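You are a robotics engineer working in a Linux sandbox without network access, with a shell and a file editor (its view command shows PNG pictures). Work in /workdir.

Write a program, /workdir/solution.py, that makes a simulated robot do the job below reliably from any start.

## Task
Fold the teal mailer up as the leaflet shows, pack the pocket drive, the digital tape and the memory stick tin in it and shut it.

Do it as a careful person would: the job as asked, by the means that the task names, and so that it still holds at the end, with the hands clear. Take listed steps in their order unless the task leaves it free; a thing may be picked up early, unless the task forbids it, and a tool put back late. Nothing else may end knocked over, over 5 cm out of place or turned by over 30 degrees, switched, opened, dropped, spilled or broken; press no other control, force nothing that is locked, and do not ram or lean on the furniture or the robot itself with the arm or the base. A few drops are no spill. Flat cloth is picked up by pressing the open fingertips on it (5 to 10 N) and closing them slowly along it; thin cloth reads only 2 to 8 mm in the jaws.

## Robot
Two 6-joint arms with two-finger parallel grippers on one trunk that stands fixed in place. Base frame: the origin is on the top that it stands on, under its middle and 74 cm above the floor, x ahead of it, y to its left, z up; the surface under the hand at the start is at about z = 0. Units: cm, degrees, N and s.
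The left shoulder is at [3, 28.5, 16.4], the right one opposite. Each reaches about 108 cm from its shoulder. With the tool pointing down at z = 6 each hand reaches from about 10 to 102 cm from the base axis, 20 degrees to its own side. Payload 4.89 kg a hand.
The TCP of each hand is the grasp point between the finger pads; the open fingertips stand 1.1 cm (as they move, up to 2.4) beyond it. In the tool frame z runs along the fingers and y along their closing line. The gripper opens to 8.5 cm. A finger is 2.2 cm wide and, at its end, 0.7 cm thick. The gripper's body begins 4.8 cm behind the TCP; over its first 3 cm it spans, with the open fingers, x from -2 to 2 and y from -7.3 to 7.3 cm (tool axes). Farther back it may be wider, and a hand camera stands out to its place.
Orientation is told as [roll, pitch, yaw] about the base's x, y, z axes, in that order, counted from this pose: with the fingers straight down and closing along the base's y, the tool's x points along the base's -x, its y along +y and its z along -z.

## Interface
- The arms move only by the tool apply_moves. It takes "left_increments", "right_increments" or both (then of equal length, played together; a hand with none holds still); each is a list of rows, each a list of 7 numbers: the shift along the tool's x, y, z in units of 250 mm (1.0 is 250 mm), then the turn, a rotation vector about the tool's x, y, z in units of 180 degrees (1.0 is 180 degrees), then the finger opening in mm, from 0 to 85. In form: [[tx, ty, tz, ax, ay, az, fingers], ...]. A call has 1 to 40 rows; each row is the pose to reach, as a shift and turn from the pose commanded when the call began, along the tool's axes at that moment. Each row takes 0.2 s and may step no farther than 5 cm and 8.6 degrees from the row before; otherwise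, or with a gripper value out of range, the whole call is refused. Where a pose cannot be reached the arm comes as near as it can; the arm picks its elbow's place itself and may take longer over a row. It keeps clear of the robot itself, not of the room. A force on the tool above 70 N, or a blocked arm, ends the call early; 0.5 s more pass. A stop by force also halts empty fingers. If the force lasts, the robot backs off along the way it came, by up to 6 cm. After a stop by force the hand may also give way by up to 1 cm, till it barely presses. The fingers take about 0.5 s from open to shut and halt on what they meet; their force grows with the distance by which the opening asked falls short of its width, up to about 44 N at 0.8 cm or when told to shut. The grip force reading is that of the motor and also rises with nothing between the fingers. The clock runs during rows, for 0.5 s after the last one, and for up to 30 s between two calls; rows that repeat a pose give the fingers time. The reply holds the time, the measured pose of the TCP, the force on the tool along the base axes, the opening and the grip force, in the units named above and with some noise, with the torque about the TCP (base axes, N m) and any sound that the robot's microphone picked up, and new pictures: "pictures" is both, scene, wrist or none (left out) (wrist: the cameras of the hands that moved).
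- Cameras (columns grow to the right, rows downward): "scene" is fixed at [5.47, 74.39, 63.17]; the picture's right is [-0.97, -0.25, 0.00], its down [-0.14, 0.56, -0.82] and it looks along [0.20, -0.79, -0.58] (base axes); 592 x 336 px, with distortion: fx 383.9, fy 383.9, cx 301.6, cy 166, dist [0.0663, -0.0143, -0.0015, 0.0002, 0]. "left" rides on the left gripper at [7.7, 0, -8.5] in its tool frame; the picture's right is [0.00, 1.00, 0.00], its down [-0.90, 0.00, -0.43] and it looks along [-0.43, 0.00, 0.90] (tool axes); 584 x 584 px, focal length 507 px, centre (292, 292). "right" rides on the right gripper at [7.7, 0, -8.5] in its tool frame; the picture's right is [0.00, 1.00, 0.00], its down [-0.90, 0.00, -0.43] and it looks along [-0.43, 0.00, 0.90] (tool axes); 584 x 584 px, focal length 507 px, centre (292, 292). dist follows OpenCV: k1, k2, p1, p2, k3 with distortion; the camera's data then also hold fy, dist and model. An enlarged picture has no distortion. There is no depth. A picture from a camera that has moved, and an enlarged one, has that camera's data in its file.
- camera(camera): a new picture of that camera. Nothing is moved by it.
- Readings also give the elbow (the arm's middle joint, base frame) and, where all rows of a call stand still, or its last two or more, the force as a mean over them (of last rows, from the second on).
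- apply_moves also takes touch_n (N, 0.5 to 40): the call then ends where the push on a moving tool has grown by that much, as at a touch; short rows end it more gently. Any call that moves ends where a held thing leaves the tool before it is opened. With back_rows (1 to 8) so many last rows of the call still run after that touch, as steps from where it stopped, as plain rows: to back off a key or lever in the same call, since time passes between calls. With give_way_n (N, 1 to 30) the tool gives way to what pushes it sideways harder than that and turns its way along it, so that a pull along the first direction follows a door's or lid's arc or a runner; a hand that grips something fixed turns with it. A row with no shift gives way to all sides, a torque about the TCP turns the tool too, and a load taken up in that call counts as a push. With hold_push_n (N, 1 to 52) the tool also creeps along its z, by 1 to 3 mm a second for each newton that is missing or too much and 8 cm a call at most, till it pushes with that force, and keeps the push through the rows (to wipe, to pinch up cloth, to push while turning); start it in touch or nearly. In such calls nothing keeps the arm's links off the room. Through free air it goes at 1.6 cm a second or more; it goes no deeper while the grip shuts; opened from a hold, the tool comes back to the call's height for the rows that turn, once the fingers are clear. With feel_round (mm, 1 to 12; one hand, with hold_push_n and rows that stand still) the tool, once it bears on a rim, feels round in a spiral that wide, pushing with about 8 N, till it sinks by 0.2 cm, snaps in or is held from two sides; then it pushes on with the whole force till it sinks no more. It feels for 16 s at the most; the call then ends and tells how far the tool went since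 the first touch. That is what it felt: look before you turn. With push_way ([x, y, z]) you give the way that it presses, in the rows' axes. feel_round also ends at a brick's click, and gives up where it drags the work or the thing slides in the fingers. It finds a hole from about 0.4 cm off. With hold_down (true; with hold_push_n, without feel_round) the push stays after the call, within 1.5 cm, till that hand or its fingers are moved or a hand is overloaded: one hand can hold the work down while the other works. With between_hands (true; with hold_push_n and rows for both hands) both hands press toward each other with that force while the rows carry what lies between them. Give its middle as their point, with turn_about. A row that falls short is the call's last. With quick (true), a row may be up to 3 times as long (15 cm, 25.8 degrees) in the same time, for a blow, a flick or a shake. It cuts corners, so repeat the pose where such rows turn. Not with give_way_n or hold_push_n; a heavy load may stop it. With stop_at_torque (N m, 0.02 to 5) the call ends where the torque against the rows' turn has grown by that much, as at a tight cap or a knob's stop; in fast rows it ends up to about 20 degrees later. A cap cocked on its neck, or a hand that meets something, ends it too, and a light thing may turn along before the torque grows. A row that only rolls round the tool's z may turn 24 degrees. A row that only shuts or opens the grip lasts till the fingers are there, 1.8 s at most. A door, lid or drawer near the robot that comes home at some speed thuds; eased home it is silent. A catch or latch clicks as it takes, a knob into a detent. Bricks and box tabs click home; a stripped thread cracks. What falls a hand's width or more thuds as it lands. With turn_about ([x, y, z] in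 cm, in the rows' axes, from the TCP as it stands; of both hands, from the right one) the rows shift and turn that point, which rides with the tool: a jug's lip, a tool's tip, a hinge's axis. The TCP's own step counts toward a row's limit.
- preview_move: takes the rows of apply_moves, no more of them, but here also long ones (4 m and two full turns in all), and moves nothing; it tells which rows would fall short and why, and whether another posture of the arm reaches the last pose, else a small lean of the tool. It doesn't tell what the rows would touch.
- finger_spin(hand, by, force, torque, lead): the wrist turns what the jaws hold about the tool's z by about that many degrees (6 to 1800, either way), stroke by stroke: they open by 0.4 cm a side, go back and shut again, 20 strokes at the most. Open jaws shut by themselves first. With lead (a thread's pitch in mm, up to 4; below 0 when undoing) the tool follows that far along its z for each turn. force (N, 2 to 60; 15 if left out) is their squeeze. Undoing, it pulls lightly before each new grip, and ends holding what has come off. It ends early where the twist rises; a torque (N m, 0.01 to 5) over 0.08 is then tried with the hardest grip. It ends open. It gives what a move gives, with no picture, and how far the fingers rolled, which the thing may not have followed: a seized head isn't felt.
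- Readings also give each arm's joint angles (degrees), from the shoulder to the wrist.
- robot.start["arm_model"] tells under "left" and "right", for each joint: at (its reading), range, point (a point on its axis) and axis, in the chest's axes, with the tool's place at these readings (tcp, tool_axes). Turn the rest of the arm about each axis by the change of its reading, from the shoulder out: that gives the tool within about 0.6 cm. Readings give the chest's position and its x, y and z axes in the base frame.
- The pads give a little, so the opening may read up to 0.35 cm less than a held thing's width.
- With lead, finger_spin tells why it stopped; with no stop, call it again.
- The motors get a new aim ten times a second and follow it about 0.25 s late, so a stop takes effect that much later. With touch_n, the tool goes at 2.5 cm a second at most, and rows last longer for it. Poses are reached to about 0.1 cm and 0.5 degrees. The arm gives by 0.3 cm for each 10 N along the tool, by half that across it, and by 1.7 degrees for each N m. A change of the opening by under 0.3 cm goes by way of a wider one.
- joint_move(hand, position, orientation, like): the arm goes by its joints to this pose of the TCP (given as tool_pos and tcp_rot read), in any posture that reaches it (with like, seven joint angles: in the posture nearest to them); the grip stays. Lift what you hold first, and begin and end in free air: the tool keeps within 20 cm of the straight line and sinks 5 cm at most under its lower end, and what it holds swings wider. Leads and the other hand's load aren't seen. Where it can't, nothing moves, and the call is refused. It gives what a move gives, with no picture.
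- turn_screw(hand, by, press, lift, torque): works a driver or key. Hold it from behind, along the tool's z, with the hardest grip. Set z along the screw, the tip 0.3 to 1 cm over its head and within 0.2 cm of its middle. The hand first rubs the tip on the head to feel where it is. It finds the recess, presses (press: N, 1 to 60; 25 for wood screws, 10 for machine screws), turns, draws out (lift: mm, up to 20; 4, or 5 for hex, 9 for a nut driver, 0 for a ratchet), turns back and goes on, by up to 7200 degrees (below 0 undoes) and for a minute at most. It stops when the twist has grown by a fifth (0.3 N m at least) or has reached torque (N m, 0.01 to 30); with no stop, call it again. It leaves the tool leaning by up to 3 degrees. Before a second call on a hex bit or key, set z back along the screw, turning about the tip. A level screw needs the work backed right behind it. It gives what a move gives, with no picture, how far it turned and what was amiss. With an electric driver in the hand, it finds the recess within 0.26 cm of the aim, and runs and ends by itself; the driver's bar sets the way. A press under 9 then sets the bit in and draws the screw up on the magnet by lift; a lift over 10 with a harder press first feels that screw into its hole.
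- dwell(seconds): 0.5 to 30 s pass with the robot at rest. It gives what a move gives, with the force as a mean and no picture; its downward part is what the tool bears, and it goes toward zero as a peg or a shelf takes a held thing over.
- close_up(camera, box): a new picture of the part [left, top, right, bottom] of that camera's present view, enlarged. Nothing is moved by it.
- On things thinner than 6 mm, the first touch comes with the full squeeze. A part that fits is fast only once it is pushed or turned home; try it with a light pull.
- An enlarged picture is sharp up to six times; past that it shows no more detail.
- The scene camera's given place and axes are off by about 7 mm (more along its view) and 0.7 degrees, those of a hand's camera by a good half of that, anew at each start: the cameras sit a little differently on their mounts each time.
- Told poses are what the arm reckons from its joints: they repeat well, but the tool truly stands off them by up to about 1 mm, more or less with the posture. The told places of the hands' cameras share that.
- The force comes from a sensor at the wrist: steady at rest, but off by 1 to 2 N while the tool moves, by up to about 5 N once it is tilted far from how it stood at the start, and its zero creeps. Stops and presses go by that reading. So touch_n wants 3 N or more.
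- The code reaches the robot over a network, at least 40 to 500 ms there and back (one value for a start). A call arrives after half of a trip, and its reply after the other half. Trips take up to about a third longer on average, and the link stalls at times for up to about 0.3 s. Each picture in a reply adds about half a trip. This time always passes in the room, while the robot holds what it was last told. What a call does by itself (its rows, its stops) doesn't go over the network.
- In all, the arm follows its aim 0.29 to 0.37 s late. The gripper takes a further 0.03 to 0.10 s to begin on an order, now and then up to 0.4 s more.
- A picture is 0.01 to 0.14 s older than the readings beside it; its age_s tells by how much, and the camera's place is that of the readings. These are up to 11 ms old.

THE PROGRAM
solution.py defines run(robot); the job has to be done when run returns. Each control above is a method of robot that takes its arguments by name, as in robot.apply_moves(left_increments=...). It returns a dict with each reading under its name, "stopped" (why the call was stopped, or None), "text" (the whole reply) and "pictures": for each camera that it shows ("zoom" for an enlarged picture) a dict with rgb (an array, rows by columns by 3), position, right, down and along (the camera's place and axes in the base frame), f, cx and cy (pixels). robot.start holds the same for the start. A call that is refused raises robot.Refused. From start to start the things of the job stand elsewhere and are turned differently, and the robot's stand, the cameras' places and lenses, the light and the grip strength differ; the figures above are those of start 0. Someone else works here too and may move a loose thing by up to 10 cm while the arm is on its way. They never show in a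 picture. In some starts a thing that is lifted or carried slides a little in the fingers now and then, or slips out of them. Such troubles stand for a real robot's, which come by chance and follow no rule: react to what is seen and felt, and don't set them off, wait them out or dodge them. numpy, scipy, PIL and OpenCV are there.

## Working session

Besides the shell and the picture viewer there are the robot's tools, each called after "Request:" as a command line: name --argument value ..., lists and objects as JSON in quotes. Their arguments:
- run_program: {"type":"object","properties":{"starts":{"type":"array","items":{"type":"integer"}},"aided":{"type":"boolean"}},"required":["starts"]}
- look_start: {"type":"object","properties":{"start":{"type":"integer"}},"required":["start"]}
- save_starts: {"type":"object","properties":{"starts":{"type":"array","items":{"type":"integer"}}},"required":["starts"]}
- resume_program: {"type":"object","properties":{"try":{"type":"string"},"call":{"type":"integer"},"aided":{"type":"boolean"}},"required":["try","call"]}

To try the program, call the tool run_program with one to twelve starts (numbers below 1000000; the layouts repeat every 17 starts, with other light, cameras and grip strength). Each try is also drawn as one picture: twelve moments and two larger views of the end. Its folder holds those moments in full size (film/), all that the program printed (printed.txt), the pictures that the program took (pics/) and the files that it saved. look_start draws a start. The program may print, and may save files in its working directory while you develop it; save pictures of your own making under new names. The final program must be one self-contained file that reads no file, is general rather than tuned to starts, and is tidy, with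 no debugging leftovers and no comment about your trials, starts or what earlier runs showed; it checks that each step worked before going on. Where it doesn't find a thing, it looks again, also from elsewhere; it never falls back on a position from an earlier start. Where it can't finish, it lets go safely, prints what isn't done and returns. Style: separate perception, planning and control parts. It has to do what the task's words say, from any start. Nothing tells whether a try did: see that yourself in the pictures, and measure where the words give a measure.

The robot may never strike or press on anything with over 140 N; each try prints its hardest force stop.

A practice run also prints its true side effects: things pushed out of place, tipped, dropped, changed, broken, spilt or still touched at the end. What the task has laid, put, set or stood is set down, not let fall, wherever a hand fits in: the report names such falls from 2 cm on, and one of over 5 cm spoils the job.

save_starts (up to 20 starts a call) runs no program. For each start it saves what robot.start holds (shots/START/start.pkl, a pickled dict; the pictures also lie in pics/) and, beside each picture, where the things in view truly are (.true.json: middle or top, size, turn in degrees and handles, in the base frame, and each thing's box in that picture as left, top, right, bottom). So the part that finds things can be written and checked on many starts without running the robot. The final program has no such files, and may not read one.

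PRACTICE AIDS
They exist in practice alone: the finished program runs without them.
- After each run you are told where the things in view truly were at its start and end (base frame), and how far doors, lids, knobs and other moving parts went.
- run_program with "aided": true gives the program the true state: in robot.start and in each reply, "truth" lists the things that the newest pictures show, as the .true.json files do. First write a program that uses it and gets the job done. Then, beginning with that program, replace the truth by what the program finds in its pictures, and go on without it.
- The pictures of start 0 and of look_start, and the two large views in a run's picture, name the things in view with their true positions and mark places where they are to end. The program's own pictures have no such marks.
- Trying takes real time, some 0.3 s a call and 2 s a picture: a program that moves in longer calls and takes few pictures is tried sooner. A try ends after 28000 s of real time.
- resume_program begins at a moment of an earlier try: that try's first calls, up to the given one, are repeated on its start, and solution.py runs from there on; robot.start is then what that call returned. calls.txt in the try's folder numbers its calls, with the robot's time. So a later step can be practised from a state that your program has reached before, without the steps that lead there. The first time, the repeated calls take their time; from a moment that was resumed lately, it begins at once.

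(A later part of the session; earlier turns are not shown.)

```bash
cd /workdir; cat src/30_planning.py src/40_control.py
```

```text
# ======================================================================================
# Planning
# ======================================================================================

LEAST_ROOM, ENOUGH_ROOM, AMPLE_ROOM = -0.3, 0.3, 2.0
NOMINAL = Frame(0, 0, -90)


class Rehearsal:
    """Stands in for the hands, and only notes the poses that a step takes them through."""

    def __init__(self, step, folds, variant):
        self.aim, self.moments, self.clicks = {}, [], 1
        step(self, Mailer(NOMINAL, folds), *variant)

    def move(self, paths, **_):
        marks = lambda pose: np.array([pose.tip, pose.tip + pose.rot @ (8, 0, -HAND_LENGTH)])
        for hand, path in paths.items():
            for pose in path:
                self.aim[hand], other = pose, self.aim.get(OTHER[hand])
                if not any(h == hand and o is other and np.abs(marks(p) - marks(pose)).max() < 1.2 for h, p, o in self.moments):
                    self.moments.append((hand, pose, other))

    def knead(self, hand, waypoints):
        self.move({hand: waypoints})

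    def at(self, hand):
        return self.aim[hand]

    def ignore(self, *_):
        return 1

    travel = move
    confirm = expect = feel = force = grip = loaded = press_down = wait = width = ignore


def carried(points, places):
    """Points given about the nominal frame, for the mailer at each of the places (x, y, yaw)."""
    turned = np.exp(1j * np.radians(places[:, 2:] - NOMINAL.yaw)) * (points[:, 0] + 1j * points[:, 1])
    return np.stack(np.broadcast_arrays(turned.real + places[:, :1], turned.imag + places[:, 1:2], points[:, 2]), -1)


def gap(first, second):
    """The least distance between two sets of balls, for each row of sets."""
    a, b = first[..., :3], second[..., :3]
    squares = np.sum(a * a, -1)[..., None] + np.sum(b * b, -1)[..., None, :] - 2 * a @ np.swapaxes(b, -1, -2)
    return (np.sqrt(np.abs(squares)) - first[..., 3:] - second[..., None, :, 3]).min((-1, -2), initial=99)


def as_balls(points):
    return np.concatenate([points, np.zeros(points.shape[:-1] + (1,))], -1)


def card_points(folds):
    return Mailer(NOMINAL, folds).place(RIM_PANEL, RIM_POINT)


def thinned(points):
    """The outermost point in each cube of 4 cm."""
    points = points[np.argsort(-np.linalg.norm(points[:, :2], axis=1))]
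    return points[np.unique(np.floor(points / 4), axis=0, return_index=True)[1]]


def carried_arm(hand, pose, places):
    rots = Rotation.from_rotvec(np.radians(places[:, 2:] - NOMINAL.yaw) * UP).as_matrix() @ pose.rot
    return arm_balls(hand, carried(pose.tip[None], places)[:, 0], rots, np.full(len(places), pose.grip))


def watching_arm(hand, places):
    pose = watching(hand, BASE.xy)
    return arm_balls(hand, lookout(hand, places), np.tile(pose.rot, (len(places), 1, 1)), np.full(len(places), pose.grip))


def wrist_room(places, hand, pose):
    """How far the wrist is from being too near to its shoulder, or too far from it."""
    wrist = carried(pose.tip[None] - HAND_LENGTH * pose.rot[:, 2], places)[:, 0] - SHOULDER[hand]
    reach = np.linalg.norm(wrist, axis=1)
    return np.min([reach - 28.5, 80 - reach, np.linalg.norm(wrist[:, :2], axis=1) - 19,
                   (175 - np.abs(wrap(pose.yaw + places[:, 2] - NOMINAL.yaw - MIDDLE_YAW[hand]))) / 4], 0)


def arm_room(table, places, hand, pose):
    """The balls round an arm, and how much room it has to its own limits and to all that stands fast."""
    balls, swing, roll = carried_arm(hand, pose, places)
    yaw = wrap(pose.yaw + places[:, 2] - NOMINAL.yaw, MIDDLE_YAW[hand])
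    lower = balls[:, :WRIST_BALL + 2]
    away = np.hypot(np.maximum(table.read(table.room_below, lower), 0), np.maximum(lower[..., 2:3] - table.LEVELS[1:], 0))
    rooms = [wrist_room(places, hand, pose), (168 - np.abs(wrap(roll, swing - yaw))) / 4, gap(lower, ARM_FEET),
             gap(balls, POST), (away - lower[..., 3:]).min((1, 2))]
    if pose.tip[2] < 0.7:
        rooms.append(table.read(table.support, balls[:, 0]) - 2)
    return balls, np.min(rooms, 0)


def arms_gap(first, second):
    wary = np.outer(np.arange(first.shape[1]) >= WRIST_BALL, (0, 0, 0, 1.4))
    return gap(first + wary, second + wary)


def hand_room(table, places, hand, pose, other=None, card=np.zeros((0, 3))):
    """How much room an arm has, also to the standing card and to the other arm."""
    balls, room = arm_room(table, places, hand, pose)
    other_arm = carried_arm(OTHER[hand], other, places) if other else watching_arm(OTHER[hand], places)
    return np.min([room, gap(balls[:, WRIST_BALL + 1:], as_balls(carried(card, places))),
                   arms_gap(balls, other_arm[0]) + (1 if other else 0)], 0)


def card_room(table, places, shapes):
    """How much room the card has while it goes through these sets of folds. What stays flat
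    slides under the post's foot, and what stays low passes under the shoulders."""
    points = np.array([card_points(folds) for folds in shapes])
    rooms = [table.read(table.support, places) - 9,
             gap(as_balls(carried(thinned(points[points[..., 2] > 8]), places)), np.vstack([POST, SHOULDER_SWEEPS]))]
    for room, height in ((table.flat_room, -1), (table.low_room, 0.5)):
        footprint = points[:, points[..., 2].max(0) > height].reshape(-1, 3) * (1, 1, 0)
        rooms.append(table.read(room, carried(thinned(footprint), places)).min(1, initial=99))
    return np.min(rooms, 0)


def carry_ends(places, hand, item):
    """The place of an item where it lies, and where it comes beside the mailer."""
    beside = carried(NOMINAL.to_base([(SIGN[hand] * ENTRY_U, ENTRY_V, 0)]), places)[:, 0, :2]
    first, last = (wrap(yaw, MIDDLE_YAW[hand] - 90) for yaw in (item.yaw, places[:, 2]))
    return np.array([[*item.xy, first]]), np.c_[beside, last]


def carry_room(table, places, folds, part, hand, name, item):
    """The room of an arm at that part of its way from an item to the mailer."""
    start, beside = carry_ends(places, hand, item)
    pose = item_hold(hand, NOMINAL, name, CARRY_HEIGHT)
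    stops = start + part * (beside - start)
    balls, room = arm_room(table, stops, hand, pose)
    card = card_points(folds)
    tall = as_balls(carried(thinned(card[card[:, 2] > 9]), places))
    rooms = [room, arms_gap(balls, watching_arm(OTHER[hand], places)[0]), gap(balls, tall) - 1,
             gap(as_balls(carried(CARRY_HEIGHT * UP[None], stops)), tall) - 7]
    if part == 0:
        pose = item_hold(hand, NOMINAL, name, 1)
        rooms += [wrist_room(start, hand, pose) + 1, gap(carried_arm(hand, pose, start)[0], as_balls(carried(thinned(card), places))) - 1]
    return np.min(np.broadcast_arrays(*rooms), 0)


def step_room(table, places, stage, variant, shapes):
    """The least room that the card and the arms have through a whole step, for each place."""
    card, moments = card_points(shapes[0]), Rehearsal(stage.step, shapes[0], variant).moments
    card = thinned(card[card[:, 2] > 18])
    tests = [lambda some, moment=moment: wrist_room(some, *moment[:2]) for moment in moments]
    tests.append(lambda some: card_room(table, some, shapes))
    if stage.step is stack_item and variant[-1]:
        tests += [lambda some, part=part: carry_room(table, some, shapes[0], part, *variant) for part in np.linspace(0, 1, 9)]
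    tests += [lambda some, moment=moment: hand_room(table, some, *moment, card)
              for first in range(7) for moment in moments[::-1][first::7]]
    room = np.full(len(places), 99.0)
    for test in tests:
        alive = np.flatnonzero(room > LEAST_ROOM)
        if len(alive):
            room[alive] = np.minimum(room[alive], test(places[alive]))
    return room


def stage_rooms(table, places, stage, before):
    """The room for each variant of a stage (rows) at each place (columns)."""
    shapes = [before] + [{**before, **stage.folds, **folds} for folds in ({}, *stage.on_the_way)]
    return np.array([step_room(table, places, stage, variant, shapes) for variant in stage.variants])


def room_in_place(table, mailer, stage):
    return stage_rooms(table, np.array([[*mailer.frame.xy, mailer.frame.yaw]]), stage, mailer.folds)[:, 0]


def next_stop(frame, route, stride=5.0):
    """The farthest place along the route that the card can be taken to in one stroke."""
    marks = np.array([(8, 16, 0), (-8, 16, 0), (0, -3, 0)])
    ways = np.array([np.linalg.norm(place.to_base(marks) - frame.to_base(marks), axis=1).max() for place in route])
    number = np.flatnonzero(ways <= ways.min() + stride)[-1]
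    part, place = stride / max(ways[number], stride), route[number]
    return Frame(*(frame.xy + part * (place.xy - frame.xy)), frame.yaw + part * wrap(place.yaw - frame.yaw))


class Roadmap:
    """The cheapest ways to slide the mailer from where it is to each place of a grid."""
    STRIDE = np.array([1.5, 1.5, 6.0])
    TICKS = (np.arange(10, 52, 1.5), np.arange(-27, 28, 1.5), np.arange(0, 360, 6.0))
    PLACES = np.stack(np.meshgrid(*TICKS, indexing='ij'), -1).reshape(-1, 3)

    def __init__(self, frame, tolls):
        self.start = np.array([*frame.xy, frame.yaw])
        numbers = np.arange(len(self.PLACES)).reshape([len(ticks) for ticks in self.TICKS])
        steps = [step for step in itertools.product((-1, 0, 1), repeat=3) if step > (0, 0, 0)]
        tails = np.tile(numbers[1:-1, 1:-1].ravel(), len(steps))
        heads = np.concatenate([np.roll(numbers, step, (0, 1, 2))[1:-1, 1:-1].ravel() for step in steps])
        lengths = np.repeat(np.linalg.norm(np.array(steps) * (1.5, 1.5, 2), axis=1), len(tails) // len(steps))
        graph = sparse.csr_matrix((lengths * (tolls[tails] + tolls[heads]) / 2, (tails, heads)), shape=(numbers.size,) * 2)
        origin = np.argmin(np.abs(wrap(self.PLACES - self.start) / self.STRIDE).sum(1))
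        self.costs, self.parents = csgraph.dijkstra(graph, False, origin, return_predecessors=True)

    def route(self, goal):
        numbers = [goal]
        while self.parents[numbers[0]] >= 0:
            numbers.insert(0, self.parents[numbers[0]])
        places = np.vstack([self.start, self.PLACES[numbers]])
        places[:, 2] = np.degrees(np.unwrap(np.radians(places[:, 2])))
        return [Frame(*place) for place in (*ndimage.gaussian_filter1d(places, 1.0, axis=0, mode='nearest'), places[-1])]


def plan_move(table, mailer, stage, later):
    """The hand and the route that bring the mailer to where a stage can be done, and if possible
    the later ones too. The hand is None while there is no wall to hold."""
    folds, places = mailer.folds, Roadmap.PLACES
    sliding = card_room(table, places, [folds])
    goals = np.flatnonzero(sliding > 0)
    rooms = stage_rooms(table, places[goals], stage, folds)
    roomy = rooms.max(0) > ENOUGH_ROOM
    if not roomy.any():
        raise Failure('there is no room on the table for it')
    goals, rooms = goals[roomy], rooms[:, roomy]
    penalties = 15 * np.maximum(AMPLE_ROOM - rooms.max(0), 0) ** 2 + 0.25 * np.abs(wrap(places[goals, 2] - NOMINAL.yaw))
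    hands = HANDS if folds.get('front', 0) > 60 else [None]
    lasting, reached = np.arange(len(goals)), {**folds, **stage.folds}
    for following in later if hands[0] else ():
        lasting = lasting[stage_rooms(table, places[goals[lasting]], following, reached).max(0) > 0.8]
        penalties[lasting] -= 40
        reached.update(following.folds)
    options, passable = [], sliding > -3
    for hand in hands:
        tolls = np.where(passable, 1 + 3 * np.maximum(AMPLE_ROOM - sliding, 0) ** 2, 1e4)
        if hand:
            tolls[passable] += 30 * np.maximum(1 - hand_room(table, places[passable], hand, handle(hand, NOMINAL)), 0) ** 2
        roadmap = Roadmap(mailer.frame, tolls)
        totals = roadmap.costs[goals] + penalties
        best = np.argmin(totals)
        options.append((totals[best], hand, roadmap.route(goals[best])))
    return min(options, key=lambda option: option[0])[1:]


def lies_in_box(frame, item):
    return np.all(np.abs(frame.from_base(item.origin)[:2]) < (FLOOR_U - 2, FLOOR_V - 2))


def needs_reseating(frame, item, name):
    """Whether an item in the box lies in the way of the tuck, and the fingers can get round it."""
    length, width, _ = ITEMS[name]
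    corners = frame.from_base(item.to_base([(u, v, 0) for u, v in rectangle(-width / 2, width / 2, -length / 2, length / 2)]))
    return corners[:, 1].min() < 2.5 * CARD - FLOOR_V and np.abs(corners[:, 0]).max() < 5


def carry_route(frame, item, hand):
    """An item's frames on its way from where it lies to over the box."""
    start, beside = carry_ends(np.array([[*frame.xy, frame.yaw]]), hand, item)
    count = int(np.abs((beside - start) / (3, 3, 7.5)).max()) + 2
    return [Frame(*place) for place in np.linspace(start[0], beside[0], count)] + [frame]


# ======================================================================================
# Control
# ======================================================================================

ROW_SECONDS = 0.2
CEILING = 30.0                              # fingertips pass over everything at this height
ARM_GIVE = np.array([0.015, 0.015, 0.03])   # cm for each newton, along the tool's axes


class Hands:
    """Moves the two hands through waypoints and keeps their latest readings."""

    def __init__(self, robot):
        self.robot = robot
        self.reply = robot.start
        self.aim = {}
        self.unsure = dict.fromkeys(HANDS, False)
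        self.clicks = 0
        self.working = HANDS[0]
        self.confirm = lambda hand: None
        for hand in HANDS:
            joints = self.reply[hand + '_joint angles']
            self.aim[hand] = Pose((0, 0, 0), SIGN[hand] * (joints[0] - joints[6]), grip=min(85, self.width(hand) * 10))
            self.aim[hand] = self.at(hand)

    def at(self, hand):
        pose = Pose.from_reading(self.reply[hand + '_tool_pos'], self.reply[hand + '_tcp_rot'], self.aim[hand].yaw)
        return pose.but(grip=self.aim[hand].grip)

    def force(self, hand):
        return np.array(self.reply[hand + '_contact_force'])

    def loaded(self, hand, unloaded):
        return np.linalg.norm(self.force(hand) - unloaded) > 3.5

    def width(self, hand):
        return self.reply[hand + '_grip_width']

    @staticmethod
    def _row_count(start, goal):
        angle = np.degrees(Rotation.from_matrix(start.rot.T @ start.toward(goal, 0.1).rot).magnitude()) * 10
        way = np.linalg.norm(goal.tip - start.tip)
        return int(np.ceil(max(1, angle / 7.8, way / (goal.speed * ROW_SECONDS) - 1e-6)))

    def _rows(self, paths):
        rows = {hand: [] for hand in paths}
        for hand, path in paths.items():
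            for start, goal in zip([self.aim[hand]] + path, path):
                count = self._row_count(start, goal)
                rows[hand] += [start.toward(goal, (k + 1) / count) for k in range(count)]
        length = max(map(len, rows.values()))
        return {hand: poses + poses[-1:] * (length - len(poses)) for hand, poses in rows.items()}

    def _increments(self, hand, poses):
        rot, tcp = self.aim[hand].rot, self.aim[hand].tcp
        return [[*((pose.tcp - tcp) @ rot / 25).tolist(),
                 *(Rotation.from_matrix(rot.T @ pose.rot).as_rotvec() / np.pi).tolist(), pose.grip] for pose in poses]

    def _note_aim(self, hand, last, pressed):
        """Keeps track of the pose that the robot counts its next rows from."""
        force, pose = self.force(hand), self.at(hand)
        if pressed or self.unsure[hand]:
            self.aim[hand] = last.but(tip=pose.tip - pose.rot @ (ARM_GIVE * (force @ pose.rot)))
            self.unsure[hand] = np.linalg.norm(force) > 2.5
        else:
            self.aim[hand] = last

    def aim_where_they_are(self):
        self.aim = {hand: self.at(hand) for hand in HANDS}

    def _play(self, rows, **options):
        increments = {hand + '_increments': self._increments(hand, poses) for hand, poses in rows.items()}
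        try:
            self.reply = self.robot.apply_moves(**increments, **options)
        except self.robot.Refused as refusal:
            raise Failure(f'the robot refused a move ({refusal})') from refusal
        for hand, poses in rows.items():
            self._note_aim(hand, poses[-1], 'hold_push_n' in options)
            self.working = hand
        stopped, short = self.reply['stopped'], 'out of reach' in self.reply['text']
        self.clicks += self.reply['text'].count('click')
        if stopped or short:
            self.aim_where_they_are()
        self.expect(not short, 'a hand could not get where it had to go')
        self.expect('passed its limit' not in (stopped or ''), 'a hand met something hard')
        return stopped

    def move(self, paths, **options):
        """Runs {hand: [waypoints]}; returns why the robot stopped early, or None."""
        rows = self._rows(paths)
        for first in range(0, len(next(iter(rows.values()))), 40):
            if self._play({hand: poses[first:first + 40] for hand, poses in rows.items()}, **options):
                return self.reply['stopped']
        return None

    def travel(self, paths):
        """Like move, but goes to each first waypoint over the top of everything."""
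        over = lambda pose: pose.but(z=max(pose.tip[2], CEILING))
        return self.move({hand: [over(self.aim[hand]), over(path[0])] + path for hand, path in paths.items()})

    def knead(self, hand, waypoints):
        """Runs waypoints with card sliding between the jaws, which the robot may take for a lost hold."""
        for pose in waypoints:
            for _ in range(3):
                if not self.move({hand: [pose]}):
                    break

    def wait(self, seconds):
        self.reply = self.robot.dwell(seconds=seconds)

    def feel(self, hand, shift, speed, newtons):
        """Creeps along `shift` until something is touched; tells whether it was."""
        return bool(self.move({hand: [self.aim[hand].but(shift, speed=speed)]}, touch_n=newtons))

    def press_down(self, hand, newtons, rows=6):
        """Bears down from just above the card, and goes on doing so till the hand is moved."""
        pose = self.aim[hand]
        self.move({hand: [pose] * rows}, hold_push_n=newtons, hold_down=True, push_way=(-UP @ pose.rot).tolist())

    def grip(self, hand, opening):
        self.move({hand: [self.aim[hand].but(grip=opening)]})
        return self.width(hand)

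    @staticmethod
    def expect(condition, trouble):
        if not condition:
            raise Failure(trouble)

    def picture(self, hand):
        return self.robot.camera(camera=hand)['pictures'][hand]
```

```bash
cd /workdir; cat src/50_steps.py
```

```text
# ======================================================================================
# Steps
# ======================================================================================

SETTING_TIME = 3.6           # seconds for which a crease is held, so that it takes a set
DRAG_YIELD = 0.55            # the share of the fingers' way by which a dragged blank follows
ITEM_LEAN = 28.0
CARRY_HEIGHT = 10.7
ENTRY_U, ENTRY_V = 21, -4    # items come in from the side, ahead of the overhanging tuck
STACK_V = 0.9                # the stack is set against the back wall, to leave room for the tuck


def chain_contact(links, folds, lean, inset):
    """Where a fingertip must be (distance out from the first crease, height) to hold a chain of
    panels at these folds from outside, `inset` from the chain's free edge."""
    slopes = np.cumsum(folds)
    edge = sum(link * heading(slope) for link, slope in zip(links, slopes)) + [0, CARD / 2]
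    edge = edge + CARD / 2 * heading(slopes[-1] - 90)
    return edge - inset * heading(max(slopes[-1], 90 - lean))


class Pusher:
    """A shut hand that works with its narrow side in an upright plane across a crease."""

    def __init__(self, hand, frame, out, crease, along=0.0, camera=1):
        self.hand, self.frame, self.out, self.camera = hand, frame, np.array(out, float), camera
        self.origin = self.out * crease + np.abs(self.out[::-1]) * along

    def pose(self, reach, z, lean=0.0, speed=22.0):
        return hand_pose(self.hand, self.frame, [*(self.origin + self.out * reach), z], self.camera * self.out,
                         self.out * lean, speed=speed, contact=(-self.camera * FINGER_HALF_WIDTH, 0, 0))

    def where(self, pose):
        corner = self.frame.from_base(pose.tip - self.camera * FINGER_HALF_WIDTH * pose.rot[:, 0])
        return (corner[:2] - self.origin) @ self.out, corner[2]


def touching(hand, frame, panel, spot, folds, camera, lean, speed=8.0):
    """The pose in which the shut fingertips just touch that spot of a panel's outer face."""
    point = on_panel(panel, *spot, folds)
    normal = frame.rot @ (on_panel(panel, *spot, folds, outside=CARD / 2 + 1) - point)
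    pose = hand_pose(hand, frame, point, camera, lean)
    across = np.abs(normal @ pose.rot)
    return pose.but(normal * (FINGER_HALF_WIDTH * across[0] + PAD * across[1]), speed=speed)


def press_on(hands, hand, frame, spot, camera, lean=(0, 0), entry=(0, 0)):
    """Sets a shut fingertip on the card and holds it down. Returns the hand's way out."""
    pose = hand_pose(hand, frame, (*spot, CARD + 0.35), camera, lean)
    way = [pose.but((*frame.direction(entry), 0), z=10), pose.but(z=9)]
    hands.travel({hand: way})
    hands.confirm(hand)
    hands.move({hand: [pose.but(z=2, speed=14), pose.but(speed=7)]})
    hands.press_down(hand, 30)
    hands.confirm(hand)
    return way[::-1]


def press_on_floor(hands, hand, frame):
    s = SIGN[hand]
    return press_on(hands, hand, frame, (6.5 * s, -0.7), (s, 0), entry=(9 * s, -1.5))


def handle(hand, frame, z=3.0, grip=0.0, v=-FLOOR_V, speed=22.0):
    """The pose of a hand that holds the front wall."""
    return hand_pose(hand, frame, (4 * SIGN[hand], v, z), (SIGN[hand], 0), grip=grip, speed=speed)


def take_handle(hands, hand, frame, z):
    hands.travel({hand: [handle(hand, frame, 9, 46, -6.7)]})
    hands.confirm(hand)
    hands.move({hand: [handle(hand, frame, 5, 46, -6.7, 12), handle(hand, frame, z, 46, speed=8)] + [handle(hand, frame, z)] * 4})
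    hands.expect(0.08 < hands.width(hand) < 0.8, 'the front wall is not between the fingers')


def leave_handle(hand, frame, z):
    return [handle(hand, frame, z, 30)] * 2 + [handle(hand, frame, 11, 30)]


def side_hold(hand, frame, z=1.4, grip=0.0, v=0.0, speed=22.0):
    """The pose of a hand that holds its own side's double wall."""
    return hand_pose(hand, frame, (SIGN[hand] * 9.48, v, z), (0, -1), (0, -15), grip, speed)


def hold_side(hands, hand, frame):
    """Takes the hand's own double wall lightly between the fingers. Returns the way out."""
    over = side_hold(hand, frame, 9.5, 28, -4.7)
    way = [over.but(frame.rot @ (6 * SIGN[hand], -1, 1)), over]
    hands.travel({hand: way})
    hands.confirm(hand)
    hands.move({hand: [side_hold(hand, frame, 4, 28, -3.2, 10)] + [side_hold(hand, frame, 4, 7, -3.2)] * 3})
    hands.expect(0.8 < hands.width(hand) < 1.6, 'the side wall is not between the fingers')
    return [side_hold(hand, frame, 4, 28, -3.2)] * 2 + way[::-1]


def slide_by_handle(hands, hand, frame, route):
    take_handle(hands, hand, frame, 1.2)
    path = [hands.aim[hand]]
    for place in route:
        pose = handle(hand, place, 1.2, speed=7)
        path.append(pose.but(yaw=wrap(pose.yaw, path[-1].yaw), speed=7))
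    hands.move({hand: path})
    hands.move({hand: [path[-1].but(grip=30)] * 2 + [path[-1].but(z=11, grip=30)]})


def drag_blank(hands, frame, goal):
    """Drags the flat blank toward `goal` with two fingertips. They slip on it, so they go farther than it is to."""
    v = np.clip(frame.from_base((36, frame.xy[1], 0))[1], -3, 16)
    starts, ends = {}, {}
    for hand, s in SIGN.items():
        spot = frame.to_base((0, v, CARD)) - (0, 7.5 * s, 0)
        way = goal.to_base(frame.from_base(spot)) - spot
        slip = way * (1 / DRAG_YIELD - 1 + 0.5 / (np.linalg.norm(way) + 0.1)) / 2
        starts[hand] = Pose(spot - slip, 90 * s, (0, -8 * s))
        ends[hand] = starts[hand].but(way + 2 * slip)
    seconds = max(np.linalg.norm(ends[hand].tip - starts[hand].tip) for hand in HANDS) / 2.4
    hands.travel({hand: [pose.but(z=3), pose.but(z=CARD + 0.35, speed=7)] for hand, pose in starts.items()})
    hands.move({hand: [pose] * 5 + [pose.but((ends[hand].tip - pose.tip) * (1, 1, 0) * part)
                                    for part in np.linspace(0, 1, int(seconds / ROW_SECONDS) + 2)]
                for hand, pose in hands.aim.items()}, hold_push_n=10)
    hands.move({hand: [pose.but(z=8, speed=12)] for hand, pose in hands.aim.items()})


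def lift_edge(hands, pusher, edge, panel, top, preload=0.4):
    """Catches a flat panel's free edge with the side of a fingertip and swings it up to `top`.
    If the edge gets away, it stays a little raised, and a second stroke takes it from beneath."""
    hand, parts = pusher.hand, np.linspace(0, 1, round(top / 9) + 1)
    swing = [panel * (heading(top * part) - (1, 0)) for part in parts]
    hands.move({hand: [pusher.pose(edge + 0.8, 2), pusher.pose(edge + 0.8, 0.25, speed=8)]})
    hands.feel(hand, (0, 0, -0.7), 0.25, 3)
    unloaded, ground = hands.force(hand), pusher.where(hands.at(hand))[1]
    if hands.feel(hand, (*pusher.frame.direction(-1.8 * pusher.out), 0), 0.45, 4):
        edge = pusher.where(hands.at(hand))[0]
        hands.move({hand: [pusher.pose(edge - preload * k / 2, ground) for k in (1, 2)]
                    + [pusher.pose(edge - preload + out - 0.5 * part, ground + up) for part, (out, up) in zip(parts, swing)]})
        if hands.loaded(hand, unloaded):
            return
    hands.move({hand: [pusher.pose(edge + 1, hands.aim[hand].tip[2]), pusher.pose(edge + 1, 0.3, speed=8)]
                + [pusher.pose(edge - 0.2 + out, max(ground + 0.2, up - 0.9), speed=5) for out, up in swing]})


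def raise_front_wall(hands, mailer, hand, u, holder_camera):
    """Card springs back, so each wall is bent far past square and held there for a while."""
    pusher = Pusher(hand, mailer.frame, (0, -1), FLOOR_V, u)

    def at(fold, inset, lean, speed):
        return pusher.pose(*chain_contact([WALL], [fold], 20, inset), lean, speed)

    way_out = press_on(hands, OTHER[hand], mailer.frame, (u, 9), (holder_camera, 0.3), (0, 10))
    hands.travel({hand: [pusher.pose(WALL + 0.8, 10), pusher.pose(WALL + 0.8, 5)]})
    lift_edge(hands, pusher, WALL, WALL, 70)
    hands.move({hand: [pusher.pose(WALL + 1, 7, 10), pusher.pose(WALL + 0.3, 1.2, 20, 10)]
                + [at(fold, 2.4, 20, 7) for fold in (32, 45, 60, 75, 90)]
                + [at(112, 2, 15, 7), at(135, 1.5, 10, 7), at(160, 1.4, 0, 0.7)]})
    hands.wait(SETTING_TIME)
    hands.move({hand: [at(fold, 1.5, 10, 10) for fold in (135, 110, 85)] + [pusher.pose(2, 11)]})
    hands.move({OTHER[hand]: way_out})


def press_on_strip(hands, hand, frame):
    s = SIGN[hand]
    return press_on(hands, hand, frame, (18.5 * s, 2), (s, 0), (15 * s, 0))


def lift_lid(hands, mailer, hand):
    """The other hand lifts the tuck's edge, so that this one gets under it from the side and
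    swings it up, with the lid and the back wall."""
    frame, s, other, reach = mailer.frame, SIGN[hand], OTHER[hand], WALL + LID + TUCK
    pusher = Pusher(other, frame, (0, 1), FLOOR_V, 2.5 * s, camera=-1)

    def beside(u, z, speed=22):
        return hand_pose(hand, frame, (s * u, 29, z), (s, 0), (35 * s, 0), speed=speed, contact=(FINGER_HALF_WIDTH, 0, 0))

    def under(back, lid=11, speed=8):
        point = on_panel('tuck', 8.25 * s, 29.2, {'back': back, 'lid': lid, 'tuck': 35})
        depth = np.interp(back, (6, 15, 40), (3, 3.5, 3.3))
        return hand_pose(hand, frame, point, (s, 0), (35 * s, 0), speed=speed, contact=(-FINGER_HALF_WIDTH, 0, -depth))

    def behind(back, lid=11, speed=8):
        return touching(hand, frame, 'tuck', (6.3 * s, 26.4), {'back': back, 'lid': lid, 'tuck': 34}, (s, 0), (35 * s, 0), speed)

    take_handle(hands, hand, frame, 1.2)
    hands.confirm(hand)
    hands.move({hand: [handle(hand, frame, 0.95)]})
    hands.travel({other: [pusher.pose(reach + 0.8, 6)]})
    lift_edge(hands, pusher, reach, TUCK, 61, 0.65)
    hands.move({other: [pusher.pose(reach + 0.3, 7), pusher.pose(reach - 2, 12)]})
    way_out = press_on_strip(hands, other, frame)
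    hands.move({hand: leave_handle(hand, frame, 1.2) + [beside(12, 10), beside(12, 2), beside(12, 0.2, 8)]})
    hands.move({hand: [beside(11.5, 0.15, 3), beside(8.8, 0.15, 3)]})
    hands.move({hand: [under(6, 6, 6)] + [under(back) for back in (15, 28, 40)] + [behind(back) for back in (58, 72, 86, 100, 112)]})
    hands.wait(SETTING_TIME / 2)
    hands.move({hand: [behind(*angles, 14) for angles in ((100, 7), (85, 4), (70, 2), (55, 0), (42, 0))]
                + [behind(42, 0).but(frame.rot @ (6 * s, 0, 8))]})
    hands.move({other: way_out})


def raise_back_wall(hands, mailer, hand):
    """The fingertip slides down behind the lid to the back wall, and bends that over."""
    frame = mailer.frame

    def behind(panel, v, back, lid=0, speed=8, lean=15):
        point = on_panel(panel, 3 * SIGN[hand], v, {'back': back, 'lid': lid})
        return hand_pose(hand, frame, point, (0, 1), (0, lean), speed=speed, contact=(-FINGER_HALF_WIDTH, 0, 0))

    way_out = press_on_strip(hands, OTHER[hand], frame)
    hands.travel({hand: [behind('lid', 28, 38, speed=22)]})
    hands.move({hand: [behind('lid', 23.5, 45), behind('lid', 23.5, 62), behind('lid', 23.5, 78, 4), behind('lid', 21, 88, 6),
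                       behind('lid', 15, 98, 5), behind('back', 11.6, 110)]})
    hands.move({hand: [behind('back', 11.6, 122), behind('back', 11.7, 135, lean=10), behind('back', 11.8, 160, 0, 0.7, 5)]})
    hands.wait(SETTING_TIME)
    hands.move({hand: [behind('back', 11.6, back, speed=10) for back in (135, 115, 95, 75)] + [behind('lid', 20, 75, speed=20)]})
    hands.move({OTHER[hand]: way_out})


def ear_paths(hand, frame, wall):
    """The way in, which bends an ear well past square, and the way out. At the back wall the
    hand leans outward and forward, to pass the lid's wing."""
    s, w, name = SIGN[hand], 1 if wall == 'back' else -1, f'{hand} {wall} ear'

    def stance(fold):
        if wall == 'front':
            return (0, -1), (s * np.interp(fold, (0, 70), (-10, 20)), np.interp(fold, (0, 70), (0, 6)))
        part = np.interp(fold, (0, 70), (0, 1))
        return heading(-30 - 15 * part) * (s, 1), (s * (43 - 7 * part), np.interp(fold, (-40, 0, 70), (-10, 0, -15)))

    def free(u, v, z, fold, speed=22):
        return hand_pose(hand, frame, (s * u, w * v, z), *stance(fold), speed=speed)

    def at(fold, speed=8):
        spot = (s * (EAR_U + 4.4), w * (FLOOR_V + 2.2))
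        return touching(hand, frame, name, spot, {wall: 90, name: fold}, *stance(fold), speed)

    approach = [free(19.5, 4, 7, 0), free(18, 11.7, 4, -40)] if wall == 'back' else [free(13.4, 11.7, 10, 0)]
    sweep = [at(fold) for fold in (0, 20, 40, 60, 80, 100, 120, 135, 148)]
    leave = [at(fold, 12) for fold in (120, 100, 80, 65)] + [free(15.5, 3, 3.5, 35), free(17, 3, 9, 20)]
    return approach + [free(13.4, 11.6, 2.6, -40, 15)] + sweep, leave


def squaring_path(hand, frame, wall):
    """Bending the ears leaves their wall leaning outward, and then they stand in the way of the
    side walls. This pushes it upright: the front wall directly, the back wall by the lid's wing."""
    s = SIGN[hand]
    if wall == 'front':
        push = touching(hand, frame, wall, (7.5 * s, -FLOOR_V - 5), {wall: 91}, (0, -1), (10 * s, -10), 4)
        way = [(4, -3.5, 5), (0, -2.5, 0)]
    else:
        push = touching(hand, frame, hand + ' wing', (13.3 * s, 19.5), {wall: 90, 'lid': 5, hand + ' wing': 5},
                        heading(-30) * (s, 1), (43 * s, 15), 4)
        way = [(6, -2, -3), (6, 4.5, 0), (0, 4.5, 0)]
    way = [push.but(frame.rot @ shift) for shift in way]
    return way + [push] * 3 + way[::-1]


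def fold_ears(hands, mailer, hand, last):
    way_out = press_on_floor(hands, OTHER[hand], mailer.frame)
    for wall, go in (('back', hands.travel), ('front', hands.move)):
        bend, leave = ear_paths(hand, mailer.frame, wall)
        go({hand: bend})
        hands.wait(SETTING_TIME)
        hands.move({hand: leave + (squaring_path(hand, mailer.frame, wall) if last else [])})
    hands.move({OTHER[hand]: way_out})


def roll_paths(hand, frame, bend):
    """The inner finger swings up the strip, which is bent by `bend` already, and bends it over;
    the outer one comes down behind it."""
    s = SIGN[hand]

    def jaws(folds, spot, lean=0, grip=None, spare=0.0, speed=6):
        slopes = np.cumsum(folds)
        out, z = sum(link * heading(slope) for link, slope in zip((WALL, WALL_TOP, spot, 0.8), (*slopes, slopes[-1] - 90)))
        if grip is None:
            grip, speed = 10 * (CARD / 2 + spare - out - 0.55), 3
        return hand_pose(hand, frame, (s * (FLOOR_U + out), -0.8, z + CARD / 2), (0, -1), (s * lean, 0), grip, speed,
                         contact=(0, s * (grip / 20 + 0.55), finger_length(grip) - TIP - 0.55))

    swing = [jaws((0, 0, 20), 9.5, 25, 0, speed=20), jaws((0, 0, 25), 6.5, 25, 0, speed=10), jaws((0, 0, 42), 5, 25, 0)]
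    swing += [jaws((outer, 8, bend - 8), 4.6, lean, grip) for outer, lean, grip in (
        (2, 25, 0), (20, 20, 0), (40, 14, 0), (50, 11, 10), (60, 8, 20), (70, 5, 30), (80, 2, 40), (88, 0, 48), (94, 0, 55))]
    roll = [jaws(folds, 4.35, spare=spare) for folds, spare in (
        ((92, 15, 75), 1.3), ((91, 20, 90), 0.7), ((90, 20, 105), 0.1), ((90, 25, 120), 0), ((90, 42, 122), 0), ((90, 58, 120), 0))
        if sum(folds) > 94 + bend]
    return swing, roll


def roll_side(hands, mailer, hand, hold):
    """Stands the outer wall up, rolls the inner one over the ears and presses its tabs home."""
    frame, reach = mailer.frame, WALL + WALL_TOP + INNER_WALL
    pusher = Pusher(hand, frame, (SIGN[hand], 0), FLOOR_U, -0.8)
    bend = sum(mailer.folds.get(f'{hand} {panel}', 0) for panel in ('top', 'inner'))
    over = side_hold(hand, frame, 9.5, 28, -2.5, 12)
    beside = side_hold(hand, frame, 11, 28, -5).but(frame.rot @ (6 * SIGN[hand], 0, 0))
    way_out = hold(hands, OTHER[hand], frame)
    if bend < 150:
        hands.travel({hand: [pusher.pose(reach + 0.8, 6)]})
        if bend < 60:
            lift_edge(hands, pusher, reach, INNER_WALL, 70)
        swing, roll = roll_paths(hand, frame, np.clip(bend, 64, 110))
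        hands.move({hand: [pusher.pose(reach + 0.6, 7, 15)] + swing})
        hands.knead(hand, roll + [side_hold(hand, frame, 2.4, 14, speed=4)])
    else:
        hands.travel({hand: [beside, over]})
    for _ in range(3):
        for opening in (7, 14):
            hands.knead(hand, [side_hold(hand, frame, 1.3, hands.aim[hand].grip, speed=4)])
            hands.expect(hands.grip(hand, opening) > 0.8, 'the side wall is not between the fingers')
            hands.knead(hand, [side_hold(hand, frame, -0.1, opening, speed=1)])
            hands.press_down(hand, 36 if hands.clicks else 44, 10)
        if hands.clicks:
            break
    hands.move({hand: [side_hold(hand, frame, 1.6, 14, speed=4), over, beside]})
    hands.move({OTHER[hand]: way_out})
    hands.expect(hands.clicks, 'the tabs did not click home')


def item_hold(hand, frame, name, z, shut=False, speed=22.0):
    """The pose of a hand across an item in `frame`. It leans toward -v, to fit in under the tuck."""
    width = 10 * ITEMS[name][1]
    return hand_pose(hand, frame, (0, 0.1, z), (0, -1), (0, -ITEM_LEAN), 0 if shut else width + 14, speed,
                     contact=(0, 0, finger_length(width) - TIP))


def holds_item(hands, hand, name):
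    return hands.aim[hand].grip == 0 and abs(hands.width(hand) - ITEMS[name][1]) < 0.4


def carry(hands, hand, name, stops, speed):
    """Takes a held item through `stops`, each a frame and a height."""
    hands.move({hand: [item_hold(hand, frame, name, z, True, speed) for frame, z in stops + stops[-1:]]})
    hands.expect(holds_item(hands, hand, name), 'it slipped out of the fingers')


def grip_item(hands, hand, item, name):
    """Feels for what the item lies on, and grips it just above that."""
    up = item.rot[:, 2]
    hands.move({hand: [item_hold(hand, item, name, 3.5, speed=12)]})
    hands.expect(not hands.feel(hand, -2.4 * up, 1.5, 8), 'the fingers came down on something')
    hands.feel(hand, -1.6 * up, 0.5, 4)
    low = hands.aim[hand].but(0.45 * up, speed=3)
    hands.move({hand: [low] + [low.but(grip=0)] * 3})
    hands.expect(holds_item(hands, hand, name), 'it is not between the fingers')


def set_item_down(hands, hand, place, name, level):
    """Lowers a held item till it bears on something, lets go and rises."""
    carry(hands, hand, name, [(place, CARRY_HEIGHT - 1.5), (place, min(level + 4.5, CARRY_HEIGHT - 2))], 8)
    if not hands.feel(hand, (level + 1.8 - hands.aim[hand].tip[2]) * UP, 1.5, 6):
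        hands.feel(hand, -2.4 * UP, 0.6, 4)
    clear = item_hold(hand, place, name, CARRY_HEIGHT - 1.5, speed=10)
    hands.move({hand: [hands.aim[hand].but(grip=clear.grip)] * 2 + [clear]})


def put_back(hands, hand, name, route, level):
    nearest = np.argmin([np.linalg.norm(place.xy - hands.at(hand).tip[:2]) for place in route])
    carry(hands, hand, name, [(place, CARRY_HEIGHT) for place in route[nearest::-1]], 18)
    set_item_down(hands, hand, route[0], name, level)


def way_out_of_box(hand, frame, name):
    return [item_hold(hand, frame.shifted(part * SIGN[hand] * ENTRY_U, part * ENTRY_V), name, CARRY_HEIGHT) for part in (0, 0.8)]


def stack_item(hands, mailer, hand, name, _):
    set_item_down(hands, hand, mailer.frame.shifted(0, STACK_V), name, stack_level(name))
    hands.move({hand: way_out_of_box(hand, mailer.frame, name)})


def withdraw(hands, frame):
    """Lets go of the card, and takes each hand up and away from the lid; the one that holds the box down goes last."""
    for hand in (hands.working, OTHER[hands.working]):
        pose, is_open = hands.at(hand), hands.width(hand) > 0.1
        u, v, z = frame.from_base(pose.tip)
        loose = pose.but(grip=is_open * max(pose.grip, 28))
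        free = pose.but(z=max(z + 1, 6), grip=is_open * max(pose.grip, 60), speed=8)
        raised = free.but(z=max(z + 2, CARRY_HEIGHT), speed=10)
        if z < 25:
            hands.knead(hand, [loose, free, free, raised, raised.but(frame.rot @ (3 * np.sign(u), 3 * np.sign(v - FLOOR_V), 1))])


def fold_wing(hands, mailer, hand):
    frame, s, name = mailer.frame, SIGN[hand], hand + ' wing'

    def at(fold, speed=8):
        folds = {'back': 89, 'lid': -np.interp(fold, (90, 150), (0, 8)), name: fold}
        lean = (s * np.interp(fold, (0, 90, 160), (35, 30, 10)), -np.interp(fold, (0, 90, 160), (-20, 10, 32)))
        return touching(hand, frame, name, (s * (WING_U + 5.0), FLOOR_V + WALL + 5.3), folds,
                        heading(np.interp(fold, (0, 160), (20, -70))) * (s, 1), lean, speed)

    way_out = hold_side(hands, OTHER[hand], frame)
    hands.travel({hand: [at(-30).but(frame.rot @ (s * 6, 0, 0))]})
    hands.move({hand: [at(fold) for fold in (-30, 0, 20, 40, 60, 80, 100, 120, 140, 150, 158)]})
    hands.wait(SETTING_TIME)
    hands.move({hand: [at(fold, 10) for fold in (140, 120, 100, 80, 60)] + [at(60).but(frame.rot @ (s * 6, -4, 0))]})
    hands.move({OTHER[hand]: way_out})


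def crease_tuck(hands, mailer, hand):
    """Bends the tuck by its edge, and only briefly: its spring against the front wall is to keep the lid shut."""
    folds = mailer.folds

    def edge(part, above=0.0, speed=4):
        tuck = folds['tuck'] + part * (108 - folds['tuck'])
        point = on_panel('tuck', 0, FLOOR_V + WALL + LID + TUCK, {**folds, 'lid': folds['lid'] + 3 * part, 'tuck': tuck})
        return hand_pose(hand, mailer.frame, point + (0, np.interp(tuck, (60, 95), (0, 0.3)), above), (0, -1), (0, -12), speed=speed)

    way_out = hold_side(hands, OTHER[hand], mailer.frame)
    hands.travel({hand: [edge(0, 4, 22), edge(0, 0.3, 8)]})
    hands.move({hand: [edge(part) for part in np.linspace(0.13, 1, 7)]})
    hands.move({hand: [edge(part, 0.5, 8) for part in (0.75, 0.5, 0.25)] + [edge(0.25, 4, 10)]})
    hands.move({OTHER[hand]: way_out})


def lid_jaws(hand, frame, lid, tuck, on_lid, on_tuck):
    """Open jaws astride the tuck's crease, their tips that far from it on the lid and on the tuck."""
    folds, crease = {'back': 87, 'lid': lid, 'tuck': tuck}, FLOOR_V + WALL + LID
    rear, front = on_panel('lid', 0, crease - on_lid, folds), on_panel('tuck', 0, crease + on_tuck, folds)
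    grip = 10 * np.linalg.norm(rear - front)
    return hand_pose(hand, frame, (rear + front) / 2, (SIGN[hand], 0), (0, -bearing((rear - front)[1:])), grip, 6,
                     contact=(0, 0, finger_length(grip) - TIP))


def shut_lid(hands, mailer, hand):
    """Holds the tuck bent until it is well behind the front wall; the other hand backs the box."""
    frame, s, other = mailer.frame, SIGN[hand], OTHER[hand]
    ajar = mailer.folds['back'] + mailer.folds['lid'] - 87
    backing = touching(other, frame, 'back', (0, FLOOR_V + 1.5), {'back': 85}, (-0.7 * s, 0.7), (-22 * s, 38))
    way_in = [backing.but(frame.rot @ (-13 * s, 3, 3)), backing.but(frame.rot @ (0, 2, 0))]

    def jaws(lid, *shape):
        return lid_jaws(hand, frame, lid + ajar * max(1 - lid / 56, 0), *shape)

    def on_top(lid, lean, grip, speed=4):
        point = on_panel('lid', 0, FLOOR_V + WALL + LID - 4, {'back': 87, 'lid': lid})
        return hand_pose(hand, frame, point, (s, 0), (0, lean), grip, speed,
                         contact=(0, -s * grip / 20, finger_length(grip) - TIP))

    hands.travel({other: way_in[:1]})
    hands.confirm(other)
    hands.move({other: [way_in[1], backing.but(speed=4)]})
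    if ajar < 56:
        hands.travel({hand: [jaws(-8, 40, 1, 6).but(z=28), jaws(-10, 45, 1, 6).but((0, 0, 1.5))]})
        hands.move({hand: [jaws(-5, 54, 1, 5.2), jaws(-3, 65, 1.3, 5), jaws(0, 75, 1.5, 4.8)]})
        hands.knead(hand, [jaws(2, 90, 2, 4.5), jaws(5, 108, 2.5, 4.5), jaws(20, 108, 3, 4.5), jaws(40, 108, 3.5, 4.5),
                           jaws(56, 108, 4, 4.2), jaws(67, 108, 4, 3.7), jaws(76, 100, 4, 3), on_top(77, -18, 55), on_top(78, -5, 62)])
    else:
        hands.travel({hand: [on_top(56, -5, 62, 15)]})
    hands.move({hand: [on_top(85, 8, 66), on_top(90, 12, 66), on_top(94, 12, 66, 1)]})
    hands.wait(SETTING_TIME)
    hands.move({hand: [on_top(88, 12, 66, 2), on_top(60, 12, 66, 10)], other: way_in[::-1]})
```

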